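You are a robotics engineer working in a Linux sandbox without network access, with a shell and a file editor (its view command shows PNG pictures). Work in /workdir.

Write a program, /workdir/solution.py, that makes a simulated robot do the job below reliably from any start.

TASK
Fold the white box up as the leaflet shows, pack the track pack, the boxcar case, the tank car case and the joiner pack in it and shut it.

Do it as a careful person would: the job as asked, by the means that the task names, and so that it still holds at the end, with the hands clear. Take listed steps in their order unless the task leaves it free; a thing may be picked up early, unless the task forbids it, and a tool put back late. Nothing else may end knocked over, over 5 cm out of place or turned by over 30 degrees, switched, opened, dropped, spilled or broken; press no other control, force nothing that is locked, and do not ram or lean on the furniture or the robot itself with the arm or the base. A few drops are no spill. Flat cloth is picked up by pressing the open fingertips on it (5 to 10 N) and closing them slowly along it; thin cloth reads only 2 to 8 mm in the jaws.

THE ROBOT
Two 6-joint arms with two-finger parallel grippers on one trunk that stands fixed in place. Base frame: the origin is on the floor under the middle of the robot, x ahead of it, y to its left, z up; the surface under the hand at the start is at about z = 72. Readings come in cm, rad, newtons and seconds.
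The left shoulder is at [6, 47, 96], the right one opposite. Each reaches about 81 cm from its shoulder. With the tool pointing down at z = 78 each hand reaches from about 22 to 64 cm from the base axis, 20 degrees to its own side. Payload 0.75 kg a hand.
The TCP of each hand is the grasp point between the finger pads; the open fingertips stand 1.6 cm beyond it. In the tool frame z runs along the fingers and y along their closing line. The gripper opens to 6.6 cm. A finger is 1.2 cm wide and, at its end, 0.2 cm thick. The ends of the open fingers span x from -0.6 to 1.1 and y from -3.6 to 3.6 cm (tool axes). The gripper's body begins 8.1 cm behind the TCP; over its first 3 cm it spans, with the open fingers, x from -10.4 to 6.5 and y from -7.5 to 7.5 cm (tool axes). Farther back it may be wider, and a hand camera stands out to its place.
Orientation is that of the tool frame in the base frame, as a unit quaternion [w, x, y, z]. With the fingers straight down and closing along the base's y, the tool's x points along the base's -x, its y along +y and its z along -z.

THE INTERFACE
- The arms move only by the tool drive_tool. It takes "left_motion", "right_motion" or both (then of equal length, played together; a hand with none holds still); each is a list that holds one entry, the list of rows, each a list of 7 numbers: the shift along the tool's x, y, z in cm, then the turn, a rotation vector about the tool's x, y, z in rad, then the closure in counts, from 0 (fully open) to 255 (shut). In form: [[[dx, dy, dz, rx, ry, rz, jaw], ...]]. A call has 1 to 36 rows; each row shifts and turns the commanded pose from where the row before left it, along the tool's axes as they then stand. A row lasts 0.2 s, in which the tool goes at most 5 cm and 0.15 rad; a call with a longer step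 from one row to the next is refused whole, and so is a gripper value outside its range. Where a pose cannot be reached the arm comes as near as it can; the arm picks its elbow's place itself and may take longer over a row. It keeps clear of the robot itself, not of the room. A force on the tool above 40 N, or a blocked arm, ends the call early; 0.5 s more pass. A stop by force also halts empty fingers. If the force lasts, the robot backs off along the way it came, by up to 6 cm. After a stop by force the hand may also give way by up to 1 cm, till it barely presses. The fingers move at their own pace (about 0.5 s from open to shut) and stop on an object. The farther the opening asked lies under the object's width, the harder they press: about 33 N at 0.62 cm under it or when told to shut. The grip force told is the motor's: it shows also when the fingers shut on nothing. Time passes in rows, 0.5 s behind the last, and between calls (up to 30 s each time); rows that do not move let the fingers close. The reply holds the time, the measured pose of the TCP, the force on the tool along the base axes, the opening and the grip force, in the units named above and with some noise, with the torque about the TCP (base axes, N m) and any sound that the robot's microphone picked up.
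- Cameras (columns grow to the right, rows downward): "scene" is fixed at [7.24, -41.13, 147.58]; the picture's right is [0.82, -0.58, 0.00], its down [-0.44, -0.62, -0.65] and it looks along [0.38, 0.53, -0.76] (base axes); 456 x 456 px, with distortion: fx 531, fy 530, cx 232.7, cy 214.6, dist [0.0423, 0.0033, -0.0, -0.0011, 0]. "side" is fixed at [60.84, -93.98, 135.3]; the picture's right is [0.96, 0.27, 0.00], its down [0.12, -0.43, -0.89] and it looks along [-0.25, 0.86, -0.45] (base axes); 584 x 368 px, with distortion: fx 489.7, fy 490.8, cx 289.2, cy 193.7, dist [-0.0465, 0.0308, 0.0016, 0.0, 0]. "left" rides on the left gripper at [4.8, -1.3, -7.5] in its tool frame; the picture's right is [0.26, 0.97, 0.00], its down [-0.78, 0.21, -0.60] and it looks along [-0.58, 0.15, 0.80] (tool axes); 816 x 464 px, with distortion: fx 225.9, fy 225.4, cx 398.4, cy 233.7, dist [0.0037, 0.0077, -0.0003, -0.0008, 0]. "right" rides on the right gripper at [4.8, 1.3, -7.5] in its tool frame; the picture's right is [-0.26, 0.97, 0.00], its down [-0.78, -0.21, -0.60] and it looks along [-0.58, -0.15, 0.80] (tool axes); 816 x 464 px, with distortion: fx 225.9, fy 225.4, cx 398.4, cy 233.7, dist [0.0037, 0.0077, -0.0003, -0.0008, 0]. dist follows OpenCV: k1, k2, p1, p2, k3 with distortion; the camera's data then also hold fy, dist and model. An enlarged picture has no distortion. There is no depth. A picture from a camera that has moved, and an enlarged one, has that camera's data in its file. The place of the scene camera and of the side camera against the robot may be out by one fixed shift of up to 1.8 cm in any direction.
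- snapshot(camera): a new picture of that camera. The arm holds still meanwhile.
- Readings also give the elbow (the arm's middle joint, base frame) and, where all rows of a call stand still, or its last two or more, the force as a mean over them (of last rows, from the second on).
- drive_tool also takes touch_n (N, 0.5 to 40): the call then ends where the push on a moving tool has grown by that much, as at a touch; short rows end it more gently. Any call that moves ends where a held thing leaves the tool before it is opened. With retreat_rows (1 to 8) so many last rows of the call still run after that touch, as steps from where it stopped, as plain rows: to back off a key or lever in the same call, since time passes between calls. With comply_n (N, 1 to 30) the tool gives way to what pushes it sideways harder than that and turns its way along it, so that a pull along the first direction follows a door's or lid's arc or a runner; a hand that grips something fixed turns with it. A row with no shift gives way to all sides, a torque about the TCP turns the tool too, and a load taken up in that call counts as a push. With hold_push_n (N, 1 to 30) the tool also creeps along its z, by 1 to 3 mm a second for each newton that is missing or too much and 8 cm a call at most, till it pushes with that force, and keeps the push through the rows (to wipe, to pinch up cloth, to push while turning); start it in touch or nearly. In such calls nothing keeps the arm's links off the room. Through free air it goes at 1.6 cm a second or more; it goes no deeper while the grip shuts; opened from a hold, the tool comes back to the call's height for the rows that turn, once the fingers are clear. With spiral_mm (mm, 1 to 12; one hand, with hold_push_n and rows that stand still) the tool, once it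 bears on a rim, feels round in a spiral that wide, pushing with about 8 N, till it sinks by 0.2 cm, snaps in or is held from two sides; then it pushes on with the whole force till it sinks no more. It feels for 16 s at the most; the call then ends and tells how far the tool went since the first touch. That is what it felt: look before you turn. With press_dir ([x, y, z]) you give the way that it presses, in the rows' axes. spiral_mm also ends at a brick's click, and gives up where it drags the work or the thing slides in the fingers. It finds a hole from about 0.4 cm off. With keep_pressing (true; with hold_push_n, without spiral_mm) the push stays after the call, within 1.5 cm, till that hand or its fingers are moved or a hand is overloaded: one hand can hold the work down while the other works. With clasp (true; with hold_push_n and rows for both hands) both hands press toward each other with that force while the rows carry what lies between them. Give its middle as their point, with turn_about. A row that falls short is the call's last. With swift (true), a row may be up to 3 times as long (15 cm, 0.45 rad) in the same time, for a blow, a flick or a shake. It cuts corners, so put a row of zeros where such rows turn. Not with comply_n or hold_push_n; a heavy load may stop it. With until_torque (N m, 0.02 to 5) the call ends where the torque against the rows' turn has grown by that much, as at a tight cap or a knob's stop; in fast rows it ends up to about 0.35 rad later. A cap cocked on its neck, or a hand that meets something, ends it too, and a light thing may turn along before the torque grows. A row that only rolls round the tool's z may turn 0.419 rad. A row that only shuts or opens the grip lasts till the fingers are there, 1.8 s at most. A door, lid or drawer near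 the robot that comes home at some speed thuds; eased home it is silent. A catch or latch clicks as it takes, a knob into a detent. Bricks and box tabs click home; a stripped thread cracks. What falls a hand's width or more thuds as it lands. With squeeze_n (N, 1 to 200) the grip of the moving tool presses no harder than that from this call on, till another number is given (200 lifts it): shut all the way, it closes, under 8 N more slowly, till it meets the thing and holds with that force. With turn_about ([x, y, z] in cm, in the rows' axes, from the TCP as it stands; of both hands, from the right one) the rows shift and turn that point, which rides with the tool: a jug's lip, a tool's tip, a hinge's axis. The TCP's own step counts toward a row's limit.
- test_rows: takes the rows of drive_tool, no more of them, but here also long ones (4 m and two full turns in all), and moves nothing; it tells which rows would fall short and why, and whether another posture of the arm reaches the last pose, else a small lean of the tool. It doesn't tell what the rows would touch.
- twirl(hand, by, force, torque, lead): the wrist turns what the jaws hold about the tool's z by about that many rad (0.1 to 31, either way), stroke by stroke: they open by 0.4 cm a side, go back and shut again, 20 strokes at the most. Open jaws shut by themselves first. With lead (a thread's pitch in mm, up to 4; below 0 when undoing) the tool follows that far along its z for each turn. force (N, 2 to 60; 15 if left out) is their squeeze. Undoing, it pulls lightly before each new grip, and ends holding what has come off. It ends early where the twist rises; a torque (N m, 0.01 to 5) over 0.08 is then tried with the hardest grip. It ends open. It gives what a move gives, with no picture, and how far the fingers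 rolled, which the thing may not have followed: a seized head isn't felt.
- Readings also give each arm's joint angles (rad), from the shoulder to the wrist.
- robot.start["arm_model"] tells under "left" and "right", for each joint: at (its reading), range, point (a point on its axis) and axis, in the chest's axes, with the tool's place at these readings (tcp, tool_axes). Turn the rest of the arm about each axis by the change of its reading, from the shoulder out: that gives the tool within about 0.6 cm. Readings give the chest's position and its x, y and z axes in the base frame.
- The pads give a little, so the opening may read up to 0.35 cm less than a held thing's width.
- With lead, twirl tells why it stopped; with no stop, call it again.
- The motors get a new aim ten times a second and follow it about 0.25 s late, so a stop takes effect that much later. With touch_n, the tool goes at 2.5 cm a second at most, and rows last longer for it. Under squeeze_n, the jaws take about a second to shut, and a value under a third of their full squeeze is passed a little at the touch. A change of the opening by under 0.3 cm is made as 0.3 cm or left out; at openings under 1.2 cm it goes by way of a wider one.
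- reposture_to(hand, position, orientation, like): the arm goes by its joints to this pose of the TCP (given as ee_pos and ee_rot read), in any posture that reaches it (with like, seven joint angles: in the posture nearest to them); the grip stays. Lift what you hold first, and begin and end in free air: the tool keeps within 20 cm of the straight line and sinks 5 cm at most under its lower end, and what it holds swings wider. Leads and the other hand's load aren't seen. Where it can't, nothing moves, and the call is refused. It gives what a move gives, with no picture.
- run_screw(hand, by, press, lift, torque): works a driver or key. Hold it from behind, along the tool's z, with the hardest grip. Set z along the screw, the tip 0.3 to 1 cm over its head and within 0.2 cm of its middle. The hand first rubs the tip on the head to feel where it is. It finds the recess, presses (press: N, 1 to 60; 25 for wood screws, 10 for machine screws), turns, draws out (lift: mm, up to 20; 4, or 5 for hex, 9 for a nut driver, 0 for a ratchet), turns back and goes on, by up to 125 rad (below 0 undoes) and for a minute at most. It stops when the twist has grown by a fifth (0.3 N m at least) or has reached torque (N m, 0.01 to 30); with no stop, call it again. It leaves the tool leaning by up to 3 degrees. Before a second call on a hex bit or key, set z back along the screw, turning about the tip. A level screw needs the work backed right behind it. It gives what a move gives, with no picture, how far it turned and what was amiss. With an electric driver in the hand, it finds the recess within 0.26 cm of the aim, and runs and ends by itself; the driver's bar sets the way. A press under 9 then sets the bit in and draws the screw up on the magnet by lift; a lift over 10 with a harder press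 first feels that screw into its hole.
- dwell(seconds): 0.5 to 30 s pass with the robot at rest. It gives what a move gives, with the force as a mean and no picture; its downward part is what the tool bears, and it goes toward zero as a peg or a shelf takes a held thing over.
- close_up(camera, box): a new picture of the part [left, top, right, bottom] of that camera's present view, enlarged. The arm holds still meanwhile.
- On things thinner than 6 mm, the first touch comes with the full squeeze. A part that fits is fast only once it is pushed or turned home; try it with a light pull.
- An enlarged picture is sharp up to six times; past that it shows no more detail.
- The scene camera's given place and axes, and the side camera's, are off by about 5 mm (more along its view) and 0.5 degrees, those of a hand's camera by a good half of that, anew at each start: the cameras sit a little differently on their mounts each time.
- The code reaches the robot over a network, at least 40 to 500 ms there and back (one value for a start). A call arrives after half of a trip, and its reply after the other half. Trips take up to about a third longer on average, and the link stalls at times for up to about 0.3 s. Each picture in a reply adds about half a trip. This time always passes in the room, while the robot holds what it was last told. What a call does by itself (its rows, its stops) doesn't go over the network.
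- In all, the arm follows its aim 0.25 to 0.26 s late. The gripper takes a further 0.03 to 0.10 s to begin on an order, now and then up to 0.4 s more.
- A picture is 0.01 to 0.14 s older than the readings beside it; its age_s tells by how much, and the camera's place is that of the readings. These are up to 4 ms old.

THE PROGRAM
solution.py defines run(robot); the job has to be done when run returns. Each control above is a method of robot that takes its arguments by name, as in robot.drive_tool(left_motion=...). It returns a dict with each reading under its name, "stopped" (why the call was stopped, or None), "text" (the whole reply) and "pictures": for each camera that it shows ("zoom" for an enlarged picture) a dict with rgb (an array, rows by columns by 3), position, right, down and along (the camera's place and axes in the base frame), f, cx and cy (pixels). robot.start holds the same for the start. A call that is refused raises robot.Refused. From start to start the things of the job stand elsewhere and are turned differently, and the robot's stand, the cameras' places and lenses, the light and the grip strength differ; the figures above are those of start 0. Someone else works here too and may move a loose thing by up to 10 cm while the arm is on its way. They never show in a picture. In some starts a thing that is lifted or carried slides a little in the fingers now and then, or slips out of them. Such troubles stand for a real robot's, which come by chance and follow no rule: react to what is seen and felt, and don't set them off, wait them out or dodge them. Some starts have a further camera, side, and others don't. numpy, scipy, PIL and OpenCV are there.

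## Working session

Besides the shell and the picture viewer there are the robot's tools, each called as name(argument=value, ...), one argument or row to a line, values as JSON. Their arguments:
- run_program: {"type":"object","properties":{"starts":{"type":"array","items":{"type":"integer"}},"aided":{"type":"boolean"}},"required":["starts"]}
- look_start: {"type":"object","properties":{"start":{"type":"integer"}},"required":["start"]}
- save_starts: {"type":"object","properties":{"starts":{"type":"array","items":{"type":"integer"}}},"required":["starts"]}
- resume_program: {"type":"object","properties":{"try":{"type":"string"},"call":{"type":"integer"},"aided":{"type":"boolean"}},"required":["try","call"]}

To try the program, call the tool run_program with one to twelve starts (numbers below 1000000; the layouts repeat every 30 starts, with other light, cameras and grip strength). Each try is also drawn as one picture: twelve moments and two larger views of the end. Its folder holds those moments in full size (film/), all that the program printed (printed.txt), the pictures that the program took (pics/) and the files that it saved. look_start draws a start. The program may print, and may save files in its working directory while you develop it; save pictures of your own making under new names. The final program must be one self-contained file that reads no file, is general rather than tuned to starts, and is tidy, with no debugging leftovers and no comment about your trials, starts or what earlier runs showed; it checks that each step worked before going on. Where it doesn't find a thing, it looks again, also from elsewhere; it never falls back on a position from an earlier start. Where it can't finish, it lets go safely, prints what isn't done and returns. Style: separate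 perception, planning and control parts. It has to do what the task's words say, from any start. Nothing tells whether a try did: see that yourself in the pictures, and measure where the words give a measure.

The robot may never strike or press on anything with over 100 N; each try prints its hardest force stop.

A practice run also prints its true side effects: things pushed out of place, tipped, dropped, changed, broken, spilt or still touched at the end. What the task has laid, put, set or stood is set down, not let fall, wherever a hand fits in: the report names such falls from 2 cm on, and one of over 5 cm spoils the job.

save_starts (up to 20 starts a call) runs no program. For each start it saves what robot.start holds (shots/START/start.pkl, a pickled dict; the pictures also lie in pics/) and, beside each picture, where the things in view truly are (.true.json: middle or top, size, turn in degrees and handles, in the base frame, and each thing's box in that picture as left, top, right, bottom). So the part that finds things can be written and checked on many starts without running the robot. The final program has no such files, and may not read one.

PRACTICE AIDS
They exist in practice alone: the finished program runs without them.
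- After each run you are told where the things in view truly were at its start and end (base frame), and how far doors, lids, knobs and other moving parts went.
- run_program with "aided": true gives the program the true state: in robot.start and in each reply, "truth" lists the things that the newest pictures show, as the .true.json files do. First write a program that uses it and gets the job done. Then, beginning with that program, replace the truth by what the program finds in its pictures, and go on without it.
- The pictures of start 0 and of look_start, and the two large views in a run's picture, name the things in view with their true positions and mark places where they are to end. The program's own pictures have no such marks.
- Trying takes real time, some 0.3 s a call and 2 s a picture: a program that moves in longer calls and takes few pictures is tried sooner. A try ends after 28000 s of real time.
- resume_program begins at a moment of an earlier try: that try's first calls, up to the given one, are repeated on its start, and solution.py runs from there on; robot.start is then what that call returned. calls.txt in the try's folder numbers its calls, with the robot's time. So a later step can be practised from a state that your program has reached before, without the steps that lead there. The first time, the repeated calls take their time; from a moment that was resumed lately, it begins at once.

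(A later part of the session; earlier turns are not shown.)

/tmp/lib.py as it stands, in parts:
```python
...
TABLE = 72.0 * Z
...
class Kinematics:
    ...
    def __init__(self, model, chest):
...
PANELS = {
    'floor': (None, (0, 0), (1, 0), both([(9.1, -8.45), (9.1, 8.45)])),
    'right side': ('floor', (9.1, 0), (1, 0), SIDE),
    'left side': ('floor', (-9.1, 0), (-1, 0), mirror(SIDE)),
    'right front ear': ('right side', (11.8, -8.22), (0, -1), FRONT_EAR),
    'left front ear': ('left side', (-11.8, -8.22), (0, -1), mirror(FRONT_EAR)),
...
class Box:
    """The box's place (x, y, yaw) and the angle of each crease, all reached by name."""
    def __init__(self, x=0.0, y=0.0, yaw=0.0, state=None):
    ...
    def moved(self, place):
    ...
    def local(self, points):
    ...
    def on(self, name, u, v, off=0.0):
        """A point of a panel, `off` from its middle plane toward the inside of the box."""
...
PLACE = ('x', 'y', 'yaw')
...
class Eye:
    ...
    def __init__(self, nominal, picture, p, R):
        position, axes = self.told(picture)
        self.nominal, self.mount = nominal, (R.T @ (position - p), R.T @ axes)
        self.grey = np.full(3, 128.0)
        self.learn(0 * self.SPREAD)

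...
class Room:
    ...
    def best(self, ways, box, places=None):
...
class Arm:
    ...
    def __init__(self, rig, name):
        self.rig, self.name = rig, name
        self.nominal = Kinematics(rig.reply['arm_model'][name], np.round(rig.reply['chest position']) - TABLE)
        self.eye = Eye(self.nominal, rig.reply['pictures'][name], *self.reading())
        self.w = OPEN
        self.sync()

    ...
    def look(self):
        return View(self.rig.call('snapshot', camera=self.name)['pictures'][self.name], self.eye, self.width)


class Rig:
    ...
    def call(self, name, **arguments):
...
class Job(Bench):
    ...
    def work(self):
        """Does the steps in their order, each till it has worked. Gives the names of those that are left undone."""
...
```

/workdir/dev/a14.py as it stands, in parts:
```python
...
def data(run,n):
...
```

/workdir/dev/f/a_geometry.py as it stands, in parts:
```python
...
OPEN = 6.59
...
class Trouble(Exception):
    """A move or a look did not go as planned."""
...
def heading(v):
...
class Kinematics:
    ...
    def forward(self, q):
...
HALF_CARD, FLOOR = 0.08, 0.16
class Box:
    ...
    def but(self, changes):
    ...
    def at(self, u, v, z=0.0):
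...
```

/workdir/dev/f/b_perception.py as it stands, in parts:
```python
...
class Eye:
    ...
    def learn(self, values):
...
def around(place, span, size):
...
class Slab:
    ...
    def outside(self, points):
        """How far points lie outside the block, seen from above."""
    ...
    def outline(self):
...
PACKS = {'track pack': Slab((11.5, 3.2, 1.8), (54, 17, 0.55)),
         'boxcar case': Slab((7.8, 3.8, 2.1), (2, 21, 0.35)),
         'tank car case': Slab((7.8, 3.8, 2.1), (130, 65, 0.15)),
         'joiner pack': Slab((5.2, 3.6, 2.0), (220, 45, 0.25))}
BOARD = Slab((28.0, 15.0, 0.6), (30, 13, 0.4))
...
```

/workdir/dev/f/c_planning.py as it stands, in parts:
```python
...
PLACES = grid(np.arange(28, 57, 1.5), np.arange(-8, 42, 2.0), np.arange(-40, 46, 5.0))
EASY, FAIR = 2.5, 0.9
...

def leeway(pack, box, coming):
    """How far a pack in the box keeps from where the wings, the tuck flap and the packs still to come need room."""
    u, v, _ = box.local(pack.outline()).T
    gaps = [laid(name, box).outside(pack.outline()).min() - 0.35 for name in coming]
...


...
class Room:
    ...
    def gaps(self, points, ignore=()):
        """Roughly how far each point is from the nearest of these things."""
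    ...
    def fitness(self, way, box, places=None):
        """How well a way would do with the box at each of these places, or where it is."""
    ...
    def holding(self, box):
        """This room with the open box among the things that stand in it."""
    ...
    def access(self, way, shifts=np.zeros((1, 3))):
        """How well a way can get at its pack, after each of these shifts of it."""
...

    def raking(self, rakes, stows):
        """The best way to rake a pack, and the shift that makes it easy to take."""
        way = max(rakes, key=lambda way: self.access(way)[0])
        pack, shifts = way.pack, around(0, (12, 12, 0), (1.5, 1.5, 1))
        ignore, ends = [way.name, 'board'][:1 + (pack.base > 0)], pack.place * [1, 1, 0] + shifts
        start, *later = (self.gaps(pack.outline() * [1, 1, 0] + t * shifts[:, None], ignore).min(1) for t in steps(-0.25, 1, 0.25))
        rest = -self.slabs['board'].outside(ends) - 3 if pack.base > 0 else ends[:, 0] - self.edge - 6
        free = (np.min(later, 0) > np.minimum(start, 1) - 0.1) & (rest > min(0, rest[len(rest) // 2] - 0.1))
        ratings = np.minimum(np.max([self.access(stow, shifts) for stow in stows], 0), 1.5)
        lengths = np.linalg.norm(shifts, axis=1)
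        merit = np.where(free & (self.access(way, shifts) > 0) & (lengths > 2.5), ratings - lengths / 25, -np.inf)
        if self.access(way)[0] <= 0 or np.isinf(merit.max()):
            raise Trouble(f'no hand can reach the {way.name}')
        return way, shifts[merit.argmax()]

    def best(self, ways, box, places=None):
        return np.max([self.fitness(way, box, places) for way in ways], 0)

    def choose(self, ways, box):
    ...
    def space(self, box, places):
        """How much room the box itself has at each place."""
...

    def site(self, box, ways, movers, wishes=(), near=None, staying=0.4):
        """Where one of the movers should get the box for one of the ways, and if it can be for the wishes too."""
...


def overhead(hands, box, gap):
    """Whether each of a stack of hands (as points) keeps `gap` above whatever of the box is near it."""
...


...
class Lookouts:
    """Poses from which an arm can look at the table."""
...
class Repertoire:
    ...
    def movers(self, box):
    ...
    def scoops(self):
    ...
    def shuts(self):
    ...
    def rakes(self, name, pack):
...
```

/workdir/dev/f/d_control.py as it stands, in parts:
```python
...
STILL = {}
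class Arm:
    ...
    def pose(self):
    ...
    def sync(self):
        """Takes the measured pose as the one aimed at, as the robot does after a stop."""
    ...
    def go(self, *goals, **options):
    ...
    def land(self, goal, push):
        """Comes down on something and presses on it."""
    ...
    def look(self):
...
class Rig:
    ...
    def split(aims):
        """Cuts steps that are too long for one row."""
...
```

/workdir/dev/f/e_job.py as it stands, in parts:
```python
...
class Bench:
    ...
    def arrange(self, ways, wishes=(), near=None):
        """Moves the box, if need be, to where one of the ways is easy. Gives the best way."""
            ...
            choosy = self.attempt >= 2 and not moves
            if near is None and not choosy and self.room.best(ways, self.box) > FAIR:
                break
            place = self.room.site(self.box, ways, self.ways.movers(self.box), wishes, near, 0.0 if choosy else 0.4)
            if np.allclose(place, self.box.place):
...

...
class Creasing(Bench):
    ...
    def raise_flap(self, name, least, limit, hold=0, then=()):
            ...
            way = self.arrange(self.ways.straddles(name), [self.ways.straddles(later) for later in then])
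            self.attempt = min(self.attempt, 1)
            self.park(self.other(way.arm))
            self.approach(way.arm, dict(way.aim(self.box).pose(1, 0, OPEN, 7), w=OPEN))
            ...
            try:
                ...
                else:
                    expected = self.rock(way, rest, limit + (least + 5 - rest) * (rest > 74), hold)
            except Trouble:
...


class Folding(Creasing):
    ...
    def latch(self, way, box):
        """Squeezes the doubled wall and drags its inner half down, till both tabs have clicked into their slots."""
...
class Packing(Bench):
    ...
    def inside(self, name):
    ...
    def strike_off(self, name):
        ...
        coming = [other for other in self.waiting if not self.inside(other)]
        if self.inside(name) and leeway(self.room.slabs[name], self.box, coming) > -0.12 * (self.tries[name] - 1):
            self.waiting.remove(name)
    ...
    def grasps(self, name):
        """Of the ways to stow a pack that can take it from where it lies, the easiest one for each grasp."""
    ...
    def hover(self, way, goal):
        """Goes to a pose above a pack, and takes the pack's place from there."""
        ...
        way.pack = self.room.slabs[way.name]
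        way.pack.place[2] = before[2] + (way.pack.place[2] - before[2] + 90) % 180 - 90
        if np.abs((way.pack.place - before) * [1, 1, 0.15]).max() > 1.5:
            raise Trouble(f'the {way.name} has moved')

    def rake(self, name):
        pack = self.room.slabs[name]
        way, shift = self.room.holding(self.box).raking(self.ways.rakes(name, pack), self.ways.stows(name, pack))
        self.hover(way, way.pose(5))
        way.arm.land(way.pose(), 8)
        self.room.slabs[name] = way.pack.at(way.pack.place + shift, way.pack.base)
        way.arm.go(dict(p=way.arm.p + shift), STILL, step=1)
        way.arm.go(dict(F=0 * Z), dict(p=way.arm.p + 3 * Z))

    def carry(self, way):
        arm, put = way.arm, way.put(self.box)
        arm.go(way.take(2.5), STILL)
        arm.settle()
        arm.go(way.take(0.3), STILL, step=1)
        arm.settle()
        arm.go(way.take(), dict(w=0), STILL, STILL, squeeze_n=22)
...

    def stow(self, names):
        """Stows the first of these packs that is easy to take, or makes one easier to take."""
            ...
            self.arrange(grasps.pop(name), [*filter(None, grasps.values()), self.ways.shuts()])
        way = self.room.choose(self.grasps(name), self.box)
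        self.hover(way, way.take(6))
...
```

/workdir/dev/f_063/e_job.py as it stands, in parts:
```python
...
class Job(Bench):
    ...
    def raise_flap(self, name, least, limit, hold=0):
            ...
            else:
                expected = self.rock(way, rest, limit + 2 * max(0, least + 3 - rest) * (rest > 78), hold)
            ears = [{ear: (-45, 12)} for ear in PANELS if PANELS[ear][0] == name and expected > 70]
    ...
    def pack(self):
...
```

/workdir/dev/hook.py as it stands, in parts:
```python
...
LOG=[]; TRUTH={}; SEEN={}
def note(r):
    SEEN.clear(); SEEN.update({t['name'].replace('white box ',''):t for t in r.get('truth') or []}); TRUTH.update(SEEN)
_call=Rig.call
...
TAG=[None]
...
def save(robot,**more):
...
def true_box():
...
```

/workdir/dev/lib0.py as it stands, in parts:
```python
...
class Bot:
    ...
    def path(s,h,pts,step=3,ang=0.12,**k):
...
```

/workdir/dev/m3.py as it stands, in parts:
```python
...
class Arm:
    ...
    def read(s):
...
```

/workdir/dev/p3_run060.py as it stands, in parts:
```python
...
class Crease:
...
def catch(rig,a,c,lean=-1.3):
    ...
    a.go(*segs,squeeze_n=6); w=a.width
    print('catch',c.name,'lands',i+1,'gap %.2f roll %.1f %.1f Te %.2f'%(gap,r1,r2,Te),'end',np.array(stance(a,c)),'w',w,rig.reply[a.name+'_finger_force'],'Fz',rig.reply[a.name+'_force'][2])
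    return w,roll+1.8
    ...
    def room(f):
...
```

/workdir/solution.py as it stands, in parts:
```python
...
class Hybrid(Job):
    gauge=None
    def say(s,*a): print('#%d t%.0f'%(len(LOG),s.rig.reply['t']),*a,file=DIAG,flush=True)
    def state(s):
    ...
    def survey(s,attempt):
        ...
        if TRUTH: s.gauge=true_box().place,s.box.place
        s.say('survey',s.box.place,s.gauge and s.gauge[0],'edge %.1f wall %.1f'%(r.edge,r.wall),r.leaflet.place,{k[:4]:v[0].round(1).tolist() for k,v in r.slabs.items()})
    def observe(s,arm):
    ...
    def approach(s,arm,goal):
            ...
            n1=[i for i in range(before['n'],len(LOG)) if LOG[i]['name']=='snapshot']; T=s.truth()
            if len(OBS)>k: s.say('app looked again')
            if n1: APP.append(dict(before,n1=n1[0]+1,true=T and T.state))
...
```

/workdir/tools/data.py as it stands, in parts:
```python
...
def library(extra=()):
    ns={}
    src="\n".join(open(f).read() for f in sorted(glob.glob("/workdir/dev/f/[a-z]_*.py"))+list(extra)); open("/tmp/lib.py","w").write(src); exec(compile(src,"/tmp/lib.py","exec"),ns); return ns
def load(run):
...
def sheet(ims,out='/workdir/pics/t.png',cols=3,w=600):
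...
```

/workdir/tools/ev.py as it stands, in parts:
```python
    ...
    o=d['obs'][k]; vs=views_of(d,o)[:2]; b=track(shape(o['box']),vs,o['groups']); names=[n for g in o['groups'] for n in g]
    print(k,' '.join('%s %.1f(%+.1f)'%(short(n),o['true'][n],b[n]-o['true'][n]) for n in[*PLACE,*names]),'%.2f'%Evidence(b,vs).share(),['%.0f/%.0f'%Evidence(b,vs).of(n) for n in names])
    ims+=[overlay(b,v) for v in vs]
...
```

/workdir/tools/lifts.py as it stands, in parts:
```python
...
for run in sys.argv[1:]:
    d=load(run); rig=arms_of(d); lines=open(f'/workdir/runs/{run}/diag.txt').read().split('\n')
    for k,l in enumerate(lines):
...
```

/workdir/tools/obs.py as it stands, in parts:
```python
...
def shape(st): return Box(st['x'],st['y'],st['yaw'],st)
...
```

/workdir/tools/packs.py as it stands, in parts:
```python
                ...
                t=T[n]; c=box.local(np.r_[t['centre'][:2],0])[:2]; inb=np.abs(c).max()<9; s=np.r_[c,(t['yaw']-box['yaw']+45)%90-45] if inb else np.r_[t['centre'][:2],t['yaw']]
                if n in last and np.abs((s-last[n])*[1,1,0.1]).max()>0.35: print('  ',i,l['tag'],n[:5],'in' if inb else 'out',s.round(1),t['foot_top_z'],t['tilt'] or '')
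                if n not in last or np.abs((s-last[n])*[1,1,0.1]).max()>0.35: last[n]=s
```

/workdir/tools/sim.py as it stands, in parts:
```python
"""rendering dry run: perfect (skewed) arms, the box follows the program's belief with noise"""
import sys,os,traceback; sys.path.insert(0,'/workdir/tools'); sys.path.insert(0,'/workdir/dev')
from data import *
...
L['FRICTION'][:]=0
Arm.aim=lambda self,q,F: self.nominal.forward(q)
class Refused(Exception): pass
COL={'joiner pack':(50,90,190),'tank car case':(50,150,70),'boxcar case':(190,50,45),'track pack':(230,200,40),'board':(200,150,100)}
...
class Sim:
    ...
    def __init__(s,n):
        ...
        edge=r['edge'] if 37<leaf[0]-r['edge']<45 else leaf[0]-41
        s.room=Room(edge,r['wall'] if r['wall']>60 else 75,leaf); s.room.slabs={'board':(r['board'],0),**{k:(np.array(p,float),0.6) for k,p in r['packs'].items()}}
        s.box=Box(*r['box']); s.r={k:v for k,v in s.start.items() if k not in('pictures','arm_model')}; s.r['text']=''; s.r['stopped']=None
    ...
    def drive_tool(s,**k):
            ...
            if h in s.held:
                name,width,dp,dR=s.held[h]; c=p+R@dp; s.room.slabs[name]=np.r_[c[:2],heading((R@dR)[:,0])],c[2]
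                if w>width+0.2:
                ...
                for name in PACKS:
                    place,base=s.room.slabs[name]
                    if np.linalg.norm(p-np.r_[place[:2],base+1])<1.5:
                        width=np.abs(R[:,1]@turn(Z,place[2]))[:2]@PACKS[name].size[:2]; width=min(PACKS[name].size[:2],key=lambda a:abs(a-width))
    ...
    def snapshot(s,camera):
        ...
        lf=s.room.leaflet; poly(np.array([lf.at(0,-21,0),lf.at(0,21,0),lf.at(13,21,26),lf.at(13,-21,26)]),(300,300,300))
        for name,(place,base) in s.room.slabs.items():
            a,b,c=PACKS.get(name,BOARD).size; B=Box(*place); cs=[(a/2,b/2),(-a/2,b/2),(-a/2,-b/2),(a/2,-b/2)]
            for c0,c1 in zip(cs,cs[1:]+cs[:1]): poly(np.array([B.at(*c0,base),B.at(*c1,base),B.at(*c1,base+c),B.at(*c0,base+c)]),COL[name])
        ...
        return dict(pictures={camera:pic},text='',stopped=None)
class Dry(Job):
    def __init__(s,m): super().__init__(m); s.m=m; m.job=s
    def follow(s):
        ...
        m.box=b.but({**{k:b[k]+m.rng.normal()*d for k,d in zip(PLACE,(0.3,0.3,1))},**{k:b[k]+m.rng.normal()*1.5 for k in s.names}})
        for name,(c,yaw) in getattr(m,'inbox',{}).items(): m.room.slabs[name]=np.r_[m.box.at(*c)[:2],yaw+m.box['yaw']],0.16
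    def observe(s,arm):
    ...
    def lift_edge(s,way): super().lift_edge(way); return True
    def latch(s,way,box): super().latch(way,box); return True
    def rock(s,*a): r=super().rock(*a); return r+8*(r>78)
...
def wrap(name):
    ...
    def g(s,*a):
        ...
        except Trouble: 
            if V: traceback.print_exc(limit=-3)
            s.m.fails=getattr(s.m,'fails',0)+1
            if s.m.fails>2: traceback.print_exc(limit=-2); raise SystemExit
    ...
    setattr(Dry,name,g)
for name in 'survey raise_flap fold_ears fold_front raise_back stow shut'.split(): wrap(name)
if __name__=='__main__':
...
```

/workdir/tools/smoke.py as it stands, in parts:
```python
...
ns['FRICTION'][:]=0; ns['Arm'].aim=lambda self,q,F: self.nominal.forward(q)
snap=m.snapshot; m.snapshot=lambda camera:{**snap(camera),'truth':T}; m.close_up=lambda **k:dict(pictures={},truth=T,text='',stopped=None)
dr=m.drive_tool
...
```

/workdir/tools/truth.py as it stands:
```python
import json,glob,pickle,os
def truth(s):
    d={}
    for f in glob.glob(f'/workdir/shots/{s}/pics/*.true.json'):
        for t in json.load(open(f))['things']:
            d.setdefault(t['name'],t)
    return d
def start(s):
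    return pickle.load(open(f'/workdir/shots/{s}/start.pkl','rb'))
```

```bash
cd /workdir && cat > tools/ed.py <<'EOF'
A,B,C,D,E=['/workdir/dev/f/'+x for x in 'a_geometry.py b_perception.py c_planning.py d_control.py e_job.py'.split()]
def sub(f,a,b,n=1):
    s=open(f).read(); assert s.count(a)>=1,(f,a); open(f,'w').write(s.replace(a,b) if n==0 else s.replace(a,b,n))
EOF
python3 - <<'EOF'
import sys; sys.path.insert(0,'/workdir/tools')
from ed import *
sub(C,'def leeway(pack','def spare(pack'); sub(E,'leeway(self.room','spare(self.room')
sub(E,"            self.attempt = min(self.attempt, 1)\n","")
sub(E,"0.0 if choosy else 0.4","0.1 if choosy else 0.4")
sub(E,"(rest > 74)","(rest > 78)")
sub(E,"        way.pack.place[2] = before[2] + (way.pack.place[2] - before[2] + 90) % 180 - 90\n","")
S='/workdir/tools/sim.py'
sub(S,"s.room.slabs={'board':(r['board'],0),**{k:(np.array(p,float),0.6) for k,p in r['packs'].items()}}","s.room.slabs={'board':BOARD.at(r['board'],0),**{k:PACKS[k].at(p,0.6) for k,p in r['packs'].items()}}")
sub(S,"s.room.slabs[name]=np.r_[c[:2],heading((R@dR)[:,0])],c[2]","s.room.slabs[name]=PACKS[name].at(np.r_[c[:2],heading((R@dR)[:,0])],c[2])")
sub(S,"""                    place,base=s.room.slabs[name]
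""","""                    place,base=s.room.slabs[name].place,s.room.slabs[name].base
                    if abs(w-1)<0.05 and np.linalg.norm(p-np.r_[place[:2],s.room.slabs[name].top])<0.9 and p[2]<s.room.slabs[name].top+0.4: s.room.slabs[name]=PACKS[name].at(np.r_[p[:2],place[2]],base); continue
""")
sub(S,"np.r_[place[:2],base+1])<1.5:","np.r_[place[:2],base+0.8])<0.8:")
sub(S,"""        for name,(place,base) in s.room.slabs.items():
""","""        for name,sl in s.room.slabs.items():
            place,base=sl.place,sl.base
""")
sub(S,"m.room.slabs[name]=np.r_[m.box.at(*c)[:2],yaw+m.box['yaw']],0.16","m.room.slabs[name]=PACKS[name].at(np.r_[m.box.at(*c)[:2],yaw+m.box['yaw']],0.16)")
sub(S,"def latch(s,way,box): super().latch(way,box); return True","def latch(s,way,box): s.rig.clicks=2; super().latch(way,box)\n    def rake(s,name): print('   rake',name,s.room.slabs[name].place.round(1)); super().rake(name); print('     to',s.room.slabs[name].place.round(1))\n    def carry(s,way):\n        s.m.tag='carry '+way.name\n        if V: print('   carry',way.name,way.arm.name,way.lean,way.roll,round(way.limit,1),round(s.room.fitness(way,s.box),1))\n        super().carry(way)")
sub(S,"raise_back stow shut","raise_back fill review shut")
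sub(S,"Arm.aim=lambda self,q,F: self.nominal.forward(q)","Arm.aim=lambda self,q,F: self.nominal.forward(q)\nArm.bear=lambda *a:None")
sub(S,"            if V: traceback.print_exc(limit=-3)\n","            if V: traceback.print_exc(limit=-2)\n")
EOF
(timeout 560 python3 tools/sim.py 2 -v > /tmp/s2.txt 2>&1 &) ; timeout 560 python3 tools/sim.py 0 -v 2>&1 | grep -v "   obs" | cut -c1-200; sleep 10; grep -v "   obs" /tmp/s2.txt | cut -c1-200
```

```text
LAYOUT 0
survey robot 221 cpu 74 [40.7 17.1 -6.9]
raise_flapright side robot 217 cpu 16 [40.5 16.7 -8.1]
raise_flapleft side robot 131 cpu 14 [40.8 16.2 -8.2]
   shift [40.8 16.2 -8.2] [41.5 28.  -5. ]
   shift [40.8 26.6 -5.1] [ 38.5  24.  -20. ]
fold_ears robot 342 cpu 51 [ 37.8  23.9 -18.7]
   shift [ 37.8  23.9 -18.7] [38.5 18.   0. ]
fold_front robot 101 cpu 10 [38.3  9.6  0.8]
   shift [38.3  9.6  0.8] [44.5  8.  15. ]
raise_flapright lid wing robot 193 cpu 26 [42.7  9.1 19.3]
   shift [42.7  9.1 19.3] [44.5  8.  15. ]
raise_flapleft lid wing robot 139 cpu 27 [42.9  7.2 13.2]
raise_flaplid flap robot 77 cpu 8 [43.   7.2 11.2]
Traceback (most recent call last):
  File "/tmp/lib.py", line 1970, in raise_back
    self.approach(right, dict(way.clamp(self.box, z=7.5), w=2.5))
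    ~~~~~~~~~~~~~^^^^^^^^^^^^^^^^^^^^^^^^^^^^^^^^^^^^^^^^^^^^^^^^
  File "/tmp/lib.py", line 1695, in approach
    raise Trouble('the box is no longer where it was')
Trouble: the box is no longer where it was
raise_back robot 27 cpu 2 [42.9  7.  13.3]
Trying to raise the back wall: the box is no longer where it was
raise_back robot 99 cpu 7 [41.8  6.2 15.3]
   carry track pack right 30 0 1.8 1.8
   carry boxcar case right 30 0 1.5 1.3
   shift [42.4  6.5 14.6] [34.  6.  0.]
   carry tank car case right 15 0 2.3 2.0
   carry joiner pack right 30 0 2.2 1.5
carry joiner pack robot 257 cpu 32 [33.9  6.4 -1.4]
fill robot 0 cpu 0 [33.9  6.4 -1.4]
fill robot 8 cpu 2 [33.9  6.4 -1.4]
fill robot 8 cpu 2 [33.9  6.4 -1.4]
shut robot 91 cpu 6 [33.8  6.2 -0. ]
undone [] robot 1930 calls 511 pics 164 cpu 278
LAYOUT 2
survey robot 212 cpu 74 [40.1 28.4 29. ]
raise_flapright side robot 204 cpu 15 [39.9 28.7 27.1]
raise_flapleft side robot 236 cpu 20 [38.9 28.6 26.7]
   shift [38.9 28.6 26.7] [40. 28. -5.]
   shift [39.4 27.1 -5.7] [ 40.  28. -30.]
   shift [ 39.5  28.3 -32. ] [ 40.  28. -30.]
   shift [ 40.2  27.5 -32.4] [ 40.  28. -30.]
   shift [ 40.   28.1 -26.9] [ 40.  28. -30.]
fold_ears robot 443 cpu 70 [ 40.1  27.  -30.7]
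   shift [ 40.1  27.  -30.7] [38.5 24.  -5. ]
fold_front robot 107 cpu 12 [37.  12.2 -5.5]
   shift [37.  12.2 -5.5] [ 35.5  30.  -40. ]
raise_flapright lid wing robot 157 cpu 27 [ 35.8  29.6 -39.4]
raise_flapleft lid wing robot 140 cpu 15 [ 35.3  27.9 -41.5]
raise_flaplid flap robot 144 cpu 15 [ 35.2  26.3 -40.1]
   shift [ 35.2  26.3 -40.1] [32.5 14.   0. ]
raise_back robot 133 cpu 13 [33.1 13.6 -1.8]
```

```bash
cd /workdir && sleep 45; grep -v "   obs" /tmp/s2.txt | cut -c1-200 | tail -n +20; grep "obs" /tmp/s2.txt | sed -n 14,30p | cut -c1-200
```

```text
   carry boxcar case left 15 0 1.5 1.5
   carry tank car case right 30 8 1.5 0.9
   shift [33.  13.6 -5.3] [28. 12.  0.]
   carry joiner pack right 30 0 1.8 0.3
carry joiner pack robot 283 cpu 30 [28.3 12.8  0.6]
fill robot 0 cpu 0 [28.3 12.8  0.6]
fill robot 22 cpu 3 [28.3 12.8  0.6]
fill robot 22 cpu 3 [28.3 12.8  0.6]
shut robot 102 cpu 5 [28.2 12.2  1.4]
undone [] robot 2191 calls 575 pics 184 cpu 299
   obs fold_ears left 2 2.6s [39.6 27.4 -4.3] {'x': -0.0, 'y': -0.0, 'yaw': 0.0, 'right front ear': -0.5}
   obs fold_ears left 2 1.4s [39.6 27.4 -5.4] {'x': 0.0, 'y': -0.1, 'yaw': -0.1}
   obs fold_ears left 2 2.3s [39.4 27.1 -5.7] {'x': 0.0, 'y': -0.1, 'yaw': -0.1, 'right back ear': -0.6}
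   obs fold_ears left 2 1.3s [ 39.5  28.3 -32. ] {'x': 0.0, 'y': -0.0, 'yaw': -0.2}
   obs fold_ears left 2 1.0s [ 40.2  27.5 -32.4] {'x': 0.0, 'y': -0.1, 'yaw': -0.2}
   obs fold_ears left 2 1.2s [ 40.   28.1 -26.9] {'x': 0.0, 'y': -0.0, 'yaw': -0.1}
   obs fold_ears left 2 1.2s [ 39.5  28.  -29.3] {'x': 0.0, 'y': -0.1, 'yaw': -0.1}
   obs fold_ears left 2 1.3s [ 39.1  27.4 -30.4] {'x': 0.0, 'y': -0.1, 'yaw': -0.1}
   obs fold_ears left 2 2.4s [ 39.3  27.  -30.7] {'x': 0.0, 'y': -0.1, 'yaw': -0.1, 'left front ear': 0.5}
   obs fold_ears left 2 2.4s [ 40.1  27.  -30.7] {'x': 0.0, 'y': -0.1, 'yaw': -0.1, 'left back ear': 0.3}
   obs fold_front left 2 1.4s [39.3 23.3 -4.4] {'x': -0.0, 'y': -0.1, 'yaw': -0.1}
   obs fold_front left 2 2.1s [37.  12.2 -5.5] {'x': -0.1, 'y': -0.1, 'yaw': -0.2, 'front wall': 0.5}
   obs raise_flapright lid wing left 2 1.5s [ 35.5  29.9 -40.6] {'x': -0.0, 'y': -0.1, 'yaw': -0.1}
   obs raise_flapright lid wing left 2 2.2s [ 35.8  29.8 -41. ] {'x': -0.0, 'y': -0.1, 'yaw': -0.0, 'right lid wing': 0.7}
   obs raise_flapright lid wing left 2 2.0s [ 35.9  29.5 -40.4] {'x': -0.1, 'y': -0.0, 'yaw': -0.3, 'right lid wing': -0.9}
   obs raise_flapright lid wing left 2 2.0s [ 35.9  29.8 -39.9] {'x': -0.0, 'y': -0.1, 'yaw': -0.1, 'right lid wing': -0.3}
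   obs raise_flapright lid wing left 2 2.3s [ 35.8  29.6 -39.4] {'x': -0.1, 'y': -0.0, 'yaw': -0.3, 'right lid wing': -1.2}
```

```bash
cd /workdir && python3 - <<'EOF'
import sys; sys.path.insert(0,'/workdir/tools')
from ed import *
sub(E,"self.room.best(ways, self.box) > FAIR:","self.room.best(ways, self.box) > FAIR / (1 + moves):")
EOF
cat > dev/hy.py <<'EOF'


import traceback
AID=False; DIAG=open('diag.txt','w'); OBS=[]; APP=[]; STATES=[]; SPOTS=[]; FRESH=set()
_note=note
def note(r): _note(r); FRESH.update(SEEN)
def short(k): return k if k in PLACE else ''.join(w[0] for w in k.split())
class Hybrid(Job):
    gauge=None
    def say(s,*a): print('#%d t%.0f'%(len(LOG),s.rig.reply['t']),*a,file=DIAG,flush=True)
    def state(s):
        r=s.room
        return copy.deepcopy(dict(n=len(LOG),box=s.box.state,gauge=s.gauge,waiting=s.waiting,doubts=s.doubts,clicks=s.rig.clicks,room=(r.edge,r.wall,r.leaflet.place,{k:(v.place,v.base) for k,v in r.slabs.items()}),
            arms={a.name:dict(mount=a.eye.mount,values=a.eye.values,grey=a.eye.grey,**{k:v for k,v in vars(a).items() if k not in('rig','nominal','eye')}) for a in s.arms}))
    def to_cal(s,x,y,yaw):
        t,c=s.gauge; return np.r_[Box(*c).at(*Box(*t).local(np.array([x,y,0.])))[:2],yaw+c[2]-t[2]]
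    def truth(s,names=()):
        if not TRUTH: return None
        for name in names:
            if name not in FRESH:
                c=s.scene; d=true_box().on(name,*PANELS[name][1])+TABLE-c['position']; z=d@c['along']; H,W=c['rgb'].shape[:2]
                u=np.clip(c['cx']+c['f']*(d@c['right'])/z,30,W-30); v=np.clip(c['cy']+c['f']*(d@c['down'])/z,30,H-30)
                s.rig.call('close_up',camera='scene',box=[int(x) for x in(u-30,v-30,u+30,v+30)])
        b=true_box(); return b.moved(s.to_cal(*b.place))
    def survey(s):
        s.scene=s.rig.robot.start['pictures']['scene']; super().survey(); r=s.room
        if TRUTH: s.gauge=true_box().place,s.box.place
        s.say('survey',s.box.place,s.gauge and s.gauge[0],'edge %.1f wall %.1f'%(r.edge,r.wall),r.leaflet.place,{k[:4]:v.place.round(1).tolist() for k,v in r.slabs.items()})
    def observe(s,arm):
        groups=s.doubts; names=[n for g in groups for n in g]; FRESH.clear(); n0=len(LOG); before=s.state(); err=None; t0=time.process_time()
        try: super().observe(arm)
        except Trouble as e: err=e
        n1=len(LOG); T=s.truth(names); OBS.append(dict(before,n1=n1,arm=arm.name,groups=groups,got=None if err else s.box.state,true=T and T.state,fresh=set(FRESH),tilt=T and TRUTH['white box']['tilt']))
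        pics=sum(e['name']=='snapshot' for e in LOG[n0:n1])
        if T is None:
            s.say('obs',len(OBS)-1,arm.name[0],pics,'FAIL '+str(err) if err else '',' '.join('%s %.1f'%(short(k),s.box[k]) for k in[*PLACE,*names]))
            if err: raise err
            return
        d={k:s.box[k]-T[k] for k in[*PLACE,*names]}; bad=err or max(abs(d['x']),abs(d['y']),abs(d['yaw'])/4,*[abs(d[k])/14 for k in names])>0.5
        drift={short(k):(round(T[k]),round(s.box[k])) for k in FRESH if k in PANELS and k not in names and abs(T[k]-s.box[k])>4}
        s.say('obs',len(OBS)-1,arm.name[0],pics,'cpu%.0f'%(time.process_time()-t0),'FAIL '+str(err) if err else 'BAD' if bad else '',' '.join('%s %.1f(%+.1f)'%(short(k),T[k],d[k]) for k in d),drift or '','tilt %s'%TRUTH['white box']['tilt'] if TRUTH['white box']['tilt'] else '')
        if err: raise err
    def approach(s,arm,goal):
        FRESH.clear(); before=s.state(); k=len(OBS)
        try: super().approach(arm,goal)
        finally:
            n1=[i for i in range(before['n'],len(LOG)) if LOG[i]['name']=='snapshot']; T=s.truth()
            if len(OBS)>k: s.say('app looked again')
            if n1: APP.append(dict(before,n1=n1[0]+1,true=T and T.state))
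    def spot(s,name,views,near=None):
        ok=super().spot(name,views,near); t=TRUTH.get(name); got=s.room.slabs.get(name); d=''
        if s.gauge and t and got:
            d=got.place-s.to_cal(*t['centre'][:2],t['yaw']); d[2]=(d[2]+90)%180-90; d='err %s z %s tilt %s'%(d.round(1),t['foot_top_z'],t['tilt'])
        if s.views:
            SPOTS.append(dict(s.state(),name=name,count=len(views),near=near,true=t))
            s.say('spot',name[:5],'' if ok else 'UNSEEN',len(views),*(['%.2f'%got.clearness,got.base,'TIPPED' if got.size[2]>3 else '',s.box.local(got.place*[1,1,0])[:2].round(1) if got.base==FLOOR else got.place.round(1)] if got else []),d)
        return ok
    def look_afresh(s): s.say('afresh'); super().look_afresh()
    def shift(s,place): s.say('shift',s.box.place,place); super().shift(place)
    def lift_edge(s,way):
        r=super().lift_edge(way); s.say('lift',short(way.name),way.arm.name[0],way.along,way.flip,r); return r
    def latch(s,way,box): super().latch(way,box); s.say('latch',s.rig.clicks)
    def carry(s,way): s.say('carry',way.name,way.arm.name,way.lean,way.roll,'%.1f %.1f'%(way.limit,s.room.fitness(way,s.box))); super().carry(way)
    def rake(s,name): s.say('RAKE',name); super().rake(name); s.say('raked to',s.room.slabs[name].place)
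    def achieve(s,name,step):
        def g():
            if s.room: STATES.append(dict(s.state(),step=name))
            TAG[0]=name; s.say('==',name,s.attempt or '')
            try: step()
            except (Trouble,ValueError) as e: s.say('TROUBLE',repr(e),[x.name+':%d'%x.lineno for x in traceback.extract_tb(e.__traceback__)[1:] if x.name not in('g','play','send','go')]); raise
        return super().achieve(name,g)
def run(robot):
    note(robot.start); job=Hybrid(robot)
    try:
        undone=job.work(); print('undone',undone); job.say('END',undone)
    except Exception: traceback.print_exc(limit=-3,file=DIAG); DIAG.flush(); print('CRASH')
    finally: save(robot,obs=OBS,app=APP,states=STATES,spots=SPOTS)
EOF
cat > /tmp/hs.py <<'EOF'
import sys; sys.path.insert(0,'/workdir/tools')
import data
_l=data.library; data.library=lambda:_l(['/workdir/dev/hook.py','/workdir/dev/hy.py'])
src=open('/workdir/tools/sim.py').read().replace('class Dry(Job)','class Dry(Hybrid)').replace("super().__init__(m); s.m=m","super().__init__(m); m.start['pictures']=dict(m.start['pictures']); s.m=m")
exec(compile(src,'sim','exec'))
EOF
(timeout 570 python3 tools/sim.py 16 -v > /tmp/s2.txt 2>&1 &) ; cd /tmp && sed -i 's#open("/tmp/lib.py","w").write(src); exec(compile(src,"/tmp/lib.py","exec"),ns)#f="/tmp/lib%d.py"%len(extra); open(f,"w").write(src); exec(compile(src,f,"exec"),ns)#' /workdir/tools/data.py && timeout 570 python3 /tmp/hs.py 29 2>&1 | cut -c1-200; grep -v " obs \| lift " /tmp/diag.txt | cut -c1-170 | tail -50;  grep -v "   obs" /tmp/s2.txt | cut -c1-200
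```

```text
LAYOUT 29
Traceback (most recent call last):
  File "/tmp/lib2.py", line 1704, in arrange
    place = self.room.site(self.box, ways, self.ways.movers(self.box), wishes, near, 0.1 if choosy else 0.4)
  File "/tmp/lib2.py", line 1186, in site
    raise Trouble('there is no room for the next step')
Trouble: there is no room for the next step
   obs raise_flapright side left 2 4.1s [42.8 31.7 -2.2] {'x': -0.1, 'y': -0.1, 'yaw': -0.1, 'right side': 17.4, 'right front ear': 1.3, 'right back ear': -0.2}
   obs raise_flapleft lid wing left 4 8.9s [53.3 19.3 29.8] {'x': -0.1, 'y': -0.1, 'yaw': -0.0, 'left lid wing': 0.7}
Trying to pack the box: there is no room for the next step
Trying to pack the box: there is no room for the next step
#125 t414 == raise the left side wall 
#125 t414 shift [42.85 31.72 -2.24] [46. 32.  5.]
#134 t444 app looked again
#200 t599 == fold the ears in 
#200 t599 shift [46.05 30.79  4.56] [38.5 30.   0. ]
#210 t637 app looked again
#256 t796 shift [38.18 30.31 -0.76] [ 40.  34. -40.]
#266 t833 app looked again
#308 t963 == latch the front wall 
#308 t963 shift [ 39.92  33.69 -39.63] [35.5 30.  -5. ]
#315 t980 app looked again
#342 t1056 latch 2
#350 t1078 == fold the right wing 
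#350 t1078 shift [34.46 17.63 25.07] [53.5 20.  35. ]
#412 t1249 == fold the left wing 
#446 t1337 shift [52.39 20.23 35.58] [53.5 20.  30. ]
#475 t1408 == fold the tuck flap 
#508 t1487 == raise the back wall 
#508 t1487 shift [53.37 19.15 29.5 ] [34. 18. 10.]
#520 t1520 shift [33.94 18.04 11.12] [34. 18. 10.]
#531 t1550 shift [33.85 18.32 11.2 ] [34. 18. 10.]
#551 t1614 app looked again
#570 t1688 == pack the box 
#575 t1702 spot track  2 0.88 0.6  [39.5 -4.2 49. ] 
#575 t1702 spot boxca  2 0.65 0.6  [ 49.8 -13.8  49.5] 
#575 t1702 spot tank   2 1.00 0.6  [44.6 -9.1 42.7] 
#575 t1702 spot joine  2 0.72 0.6  [34.3  0.5 39.2] 
#580 t1725 spot track  1 1.00 0.6  [39.5 -4.2 49.1] 
#580 t1725 carry track pack left 15 8 0.8 0.8
#596 t1760 spot track  3 0.89 0.16  [-4.9  0. ] 
#602 t1778 spot boxca  2 0.65 0.6  [ 49.8 -13.8  49. ] 
#602 t1778 spot tank   2 1.00 0.6  [44.6 -9.  43.3] 
#602 t1778 spot joine  2 0.98 0.6  [34.5  0.6 40.5] 
#602 t1778 shift [33.21 17.65  8.23] [32.5 18.  -5. ]
#612 t1814 app looked again
#624 t1847 spot boxca  1 1.00 0.6  [ 49.7 -13.8  49.8] 
#624 t1847 carry boxcar case right 30 8 1.0 0.8
#640 t1879 spot boxca  3 0.63 0.16  [-0.  -2.6] 
#644 t1887 spot tank   2 0.66 0.6  [44.7 -9.  42.7] 
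#644 t1887 spot joine  2 0.82 0.6  [34.4  0.6 41.3] 
#644 t1887 TROUBLE Trouble('there is no room for the next step') ['fill:2101', 'stow:2082', 'arrange:1704', 'site:1186']
#644 t1887 afresh
#651 t1909 == pack the box 1
#656 t1925 spot tank   2 1.00 0.6  [44.6 -9.  43. ] 
#656 t1925 spot joine  2 1.00 0.6  [34.4  0.5 40.9] 
#656 t1925 TROUBLE Trouble('there is no room for the next step') ['fill:2101', 'stow:2082', 'arrange:1704', 'site:1186']
#656 t1925 afresh
#662 t1942 == pack the box 2
#667 t1956 spot tank   2 1.00 0.6  [44.6 -9.  43. ] 
#667 t1956 spot joine  2 1.00 0.6  [34.4  0.5 41. ] 
LAYOUT 16
survey robot 213 cpu 70 [47.  30.3 -1. ]
   shift [47.  30.3 -1. ] [40.   24.   -0.96]
raise_flapright side robot 242 cpu 18 [40.2 24.9 -1.2]
   shift [40.2 24.9 -1.2] [49. 32. 30.]
raise_flapleft side robot 185 cpu 22 [48.1 32.1 35.3]
   shift [48.1 32.1 35.3] [41.5 28.  10. ]
   shift [42.  26.8 10. ] [ 41.5  26.  -40. ]
   shift [ 40.4  25.7 -41.8] [ 41.5  24.  -35. ]
fold_ears robot 356 cpu 71 [ 41.9  24.2 -34.2]
   shift [ 41.9  24.2 -34.2] [ 40.  26. -10.]
fold_front robot 103 cpu 13 [40.1 12.4 14.7]
   shift [40.1 12.4 14.7] [56.5 14.  20. ]
raise_flapright lid wing robot 256 cpu 31 [54.5 13.2 21.8]
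   shift [54.5 13.2 21.8] [56.5 16.  15. ]
raise_flapleft lid wing robot 131 cpu 17 [55.9 15.4 14.6]
raise_flaplid flap robot 124 cpu 12 [55.3 14.2 19.8]
   shift [55.3 14.2 19.8] [40. 12. 10.]
raise_back robot 121 cpu 13 [40.4 13.1 10.8]
Traceback (most recent call last):
  File "/tmp/lib0.py", line 2048, in rake
    self.hover(way, way.pose(5))
    ~~~~~~~~~~^^^^^^^^^^^^^^^^^^
  File "/tmp/lib0.py", line 2043, in hover
    raise Trouble(f'the {way.name} has moved')
Trouble: the joiner pack has moved
   carry boxcar case left -30 0 1.3 1.1
   shift [40.4 12.9 10. ] [ 38.5  14.  -25. ]
   carry tank car case right 30 0 1.9 1.1
   carry track pack right 30 -8 0.7 0.2
   rake joiner pack [62.4 -6.1 83.2]
carry track pack robot 236 cpu 36 [ 36.7  14.1 -24.6]
Traceback (most recent call last):
  File "/tmp/lib0.py", line 2048, in rake
    self.hover(way, way.pose(5))
    ~~~~~~~~~~^^^^^^^^^^^^^^^^^^
  File "/tmp/lib0.py", line 2043, in hover
    raise Trouble(f'the {way.name} has moved')
Trouble: the joiner pack has moved
Trying to pack the box: the joiner pack has moved
   rake joiner pack [62.3 -6.2 84.5]
fill robot 27 cpu 3 [ 37.   14.2 -24.7]
Traceback (most recent call last):
  File "/tmp/lib0.py", line 2048, in rake
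    self.hover(way, way.pose(5))
    ~~~~~~~~~~^^^^^^^^^^^^^^^^^^
  File "/tmp/lib0.py", line 2043, in hover
    raise Trouble(f'the {way.name} has moved')
Trouble: the joiner pack has moved
Traceback (most recent call last):
  File "/tmp/lib0.py", line 2048, in rake
    self.hover(way, way.pose(5))
    ~~~~~~~~~~^^^^^^^^^^^^^^^^^^
  File "/tmp/lib0.py", line 2043, in hover
    raise Trouble(f'the {way.name} has moved')
Trouble: the joiner pack has moved
Trying to pack the box: the joiner pack has moved
   rake joiner pack [62.3 -6.2 84.5]
fill robot 27 cpu 3 [ 37.3  13.8 -24.9]
```

```bash
cd /workdir && python3 - <<'EOF'
import sys; sys.path.insert(0,'/workdir/tools')
from ed import *
s=open(C).read()
a=s.index("    def raking(self"); b=s.index("    def best(self")
s=s[:a]+'''    def raking(self, rakes, stows):
        """The best way to rake a pack, and the shift that makes it easy for one of the stows."""
        way, shifts = max(rakes, key=lambda way: self.access(way)[0]), around(0, (15, 15, 0), (1.5, 1.5, 1))
        pack, lengths = way.pack, np.linalg.norm(shifts, axis=1)
        ignore, ends = [way.name, 'board'][:1 + (pack.base > 0)], pack.place * [1, 1, 0] + shifts
        start, *later = (self.gaps(pack.outline() * [1, 1, 0] + t * shifts[:, None], ignore).min(1)
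                         for t in np.linspace(0, 1, 7))
        footing = -self.slabs['board'].outside(ends) - 2 if pack.base > 0 else ends[:, 0] - self.edge - 6
        free = (np.min(later, 0) > np.minimum(start, 0.6) - 0.1) & (footing > min(0, footing[lengths.argmin()]))
        ratings = np.minimum(np.max([self.access(stow, shifts) for stow in stows], 0), 1.5)
        merit = np.where(free & (self.access(way, shifts) > 0) & (lengths > 2.5), ratings - lengths / 25, -np.inf)
        if self.access(way)[0] <= 0 or np.isinf(merit.max()):
            raise Trouble(f'no hand can reach the {way.name}')
        return way, shifts[merit.argmax()]

'''+s[b:]
a=s.index("    def site(self"); b=s.index("def overhead(")
s=s[:a]+'''    def prospects(self, box, ways, movers):
        """The box's place and those that a mover could get it to, and how well the best of the ways would do at each."""
        places = PLACES
        if isinstance(movers[0], Drag):
            places = np.unique(PLACES * [1, 1, 0] + box['yaw'] * Z, axis=0)
        ratings = self.best(ways, box, places)
        places, ratings = places[ratings > 0], ratings[ratings > 0]
        reaches = [np.minimum(self.fitness(way, box), self.fitness(way, box, places)) for way in movers]
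        spaces = [self.space(box, places), self.space(box, (places + box.place) / 2) + 1]
        here = min(self.best(ways, box), self.space(box, box.place[None])[0] + 1)
        return np.r_[[box.place], places], np.r_[here, np.min([ratings, 2 * np.max(reaches, 0), *spaces], 0)]

    def site(self, box, ways, movers, wishes=(), near=None, staying=0.4):
        """Where the box should be for one of the ways, and if it can be for the wishes too."""
        places, ratings = self.prospects(box, ways, movers)
        if ratings.max() <= 0:
            raise Trouble('there is no room for the next step')
        distances = np.linalg.norm((places - (box.place if near is None else near)) * [1, 1, 0.3], axis=1)
        merit = np.minimum(ratings, 2) - distances / 40 + staying * (np.arange(len(places)) == 0)
        for wish in wishes:
            merit += 0.4 * (ratings > 1.2) * (self.best(wish, box, places) > FAIR)
        return places[np.argmax(np.where(ratings > 0, merit, -np.inf))]


'''+s[b:]
open(C,'w').write(s)
s=open(E).read()
a=s.index("    def rake(self"); b=s.index("    def carry(self")
s=s[:a]+'''    def rake(self, name):
        """Draws a pack to where a hand that reaches into the box can take it."""
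        pack = self.room.slabs[name]
        stows = self.ways.stows(name, pack)
        self.arrange(stows)
        for stow in stows:
            stow.limit = self.room.fitness(stow, self.box)
        way, shift = self.room.holding(self.box).raking(self.ways.rakes(name, pack), [s for s in stows if s.limit > 0])
        self.hover(way, dict(way.pose(5), w=OPEN))
        way.arm.land(way.pose(), 8)
        self.room.slabs[name] = way.pack.at(way.pack.place + shift, way.pack.base)
        way.arm.go(dict(p=way.arm.p + shift), STILL, step=1)
        way.arm.go(dict(F=0 * Z), dict(p=way.arm.p + 3 * Z))

'''+s[b:]
a=s.index("    def stow(self"); b=s.index("        way = self.room.choose(self.grasps(name)")
s=s[:a]+'''    def prospect(self, name):
        """How easy it is to stow a pack from where it lies, with the box moved if need be."""
        if not (ways := self.grasps(name)):
            return 0.0
        return max(0.0, self.room.prospects(self.box, ways, self.ways.movers(self.box))[1].max())

    def stow(self, names):
        """Stows the first of these packs that is easy to get, or else makes one easier to get."""
        prospects = {name: self.prospect(name) for name in names}
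        name = max(names, key=lambda name: min(prospects[name], FAIR) - 0.2 * self.tries[name])
        self.tries[name] += 1
        if not self.inside(name):
            if prospects[name] < 0.3 / self.tries[name] or self.tries[name] % 5 == 0:
                return self.rake(name)
            later = [self.grasps(other) for other in names if other != name and prospects[other]]
            self.arrange(self.grasps(name), [*later, self.ways.shuts()])
'''+s[b:]
open(E,'w').write(s)
EOF
cat > tools/simpack.py <<'EOF'
"""mock from the packing on (true calibration)"""
import sys; sys.argv,args=sys.argv[:1],sys.argv[1:]
src=open('/workdir/tools/sim.py').read().split("if __name__==")[0]; exec(compile(src,'sim','exec'))
V='-v' in args
for n in map(int,[a for a in args if a!='-v']):
    m=Sim(n); j=Dry(m); t0=time.time(); print('LAYOUT',n,{k[:4]:v.place.round().astype(int).tolist() for k,v in m.room.slabs.items()},flush=True)
    for a in j.arms: a.eye.learn(m.eyes[a.name].values); a.eye.grey=np.full(3,150.); a.sync(); j.samples[a]=a.look()
    j.room=copy.deepcopy(m.room); j.lookouts={a:Lookouts(a,j.room) for a in j.arms}; j.views=[1]
    box=m.box.but({**{k:90 for k in PANELS if 'side' in k or 'ear' in k or k in('front wall','wall top','inner wall')},'right lid wing':99,'left lid wing':99,'lid flap':50})
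    j.box=m.box=box.moved(j.room.site(box,j.ways.scoops(),j.ways.movers(box),[j.ways.shuts()])).but({'back wall':37,'lid':8})
    if V: print('   box',j.box.place)
    try: print(j.achieve('fill',j.fill) and j.achieve('review',j.review),j.tries.values(),'robot %.0f cpu %.0f'%(m.r['t'],time.time()-t0),flush=True)
    except SystemExit: sheet(m.shots)
    except Exception: traceback.print_exc(limit=-4)
EOF
(timeout 570 python3 tools/simpack.py 16 2 3 17 -v > /tmp/s2.txt 2>&1 &) ; timeout 570 python3 tools/simpack.py 29 21 22 26 -v 2>&1 | grep -v "   obs\|^fill\|cpu.*\[" | cut -c1-200;  sleep 20; grep -v "   obs\|^fill\|cpu.*\[" /tmp/s2.txt | cut -c1-200
```

```text
LAYOUT 29 {'boar': [42, -7, 137], 'join': [34, 1, 41], 'tank': [45, -9, 43], 'boxc': [50, -14, 50], 'trac': [40, -4, 49]}
Traceback (most recent call last):
  File "sim", line 158, in g
  File "/tmp/lib0.py", line 2118, in fill
    raise Trouble('the packs do not get into place')
Trouble: the packs do not get into place
   box [34. 18. 10.]
   carry joiner pack left 0 0 2.1 2.1
   carry track pack left 15 8 0.8 0.8
   carry boxcar case right 30 8 1.0 0.1
   rake tank car case [44.6 -9.  43.1]
     to [35.6 -1.5 43.1]
   rake tank car case [44.6 -9.  42.8]
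     to [35.5 -1.6 43.1]
   rake tank car case [44.5 -9.1 43. ]
     to [35.5 -1.6 43.1]
   rake tank car case [44.5 -9.1 43.5]
     to [35.4 -1.7 43.2]
   rake tank car case [44.5 -9.2 42.9]
     to [35.4 -1.7 42.9]
   rake tank car case [44.4 -9.2 43.1]
     to [35.3 -1.7 43. ]
   rake tank car case [44.4 -9.2 42.9]
     to [35.3 -1.7 43.2]
   rake tank car case [44.3 -9.3 43.4]
     to [35.3 -1.8 42.8]
   rake tank car case [44.3 -9.3 43.5]
     to [35.2 -1.8 43.2]
Traceback (most recent call last):
  File "sim", line 158, in g
  File "/tmp/lib0.py", line 2118, in fill
    raise Trouble('the packs do not get into place')
Trouble: the packs do not get into place
Trying to fill: the packs do not get into place
   rake tank car case [43.7 -8.8 46.5]
     to [36.7 -1.9 42.8]
   rake tank car case [44.1 -9.5 42.2]
     to [35.1 -1.9 43.4]
   rake tank car case [44.1 -9.6 43.5]
     to [35.1 -2.  42.6]
   rake tank car case [44.1 -9.5 44.2]
     to [35.  -2.  42.8]
   rake tank car case [44.1 -9.5 44.2]
     to [34.9 -2.  43.2]
   rake tank car case [44.  -9.5 44.8]
     to [34.9 -2.1 42.9]
   rake tank car case [43.8 -9.6 44.3]
     to [34.9 -2.1 42.8]
   rake tank car case [43.8 -9.7 43.4]
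     to [34.8 -2.2 42.9]
   rake tank car case [43.8 -9.7 43.3]
     to [34.7 -2.2 42.9]
   rake tank car case [43.8 -9.7 43.1]
     to [34.7 -2.2 43. ]
   rake tank car case [43.7 -9.8 43. ]
     to [34.6 -2.3 43.1]
   rake tank car case [43.6 -9.8 43.1]
     to [34.6 -2.3 43.1]
Still running in the background as job /tmp/bash_jobs.1000/f489a55e22d2 (pid 9737).
```

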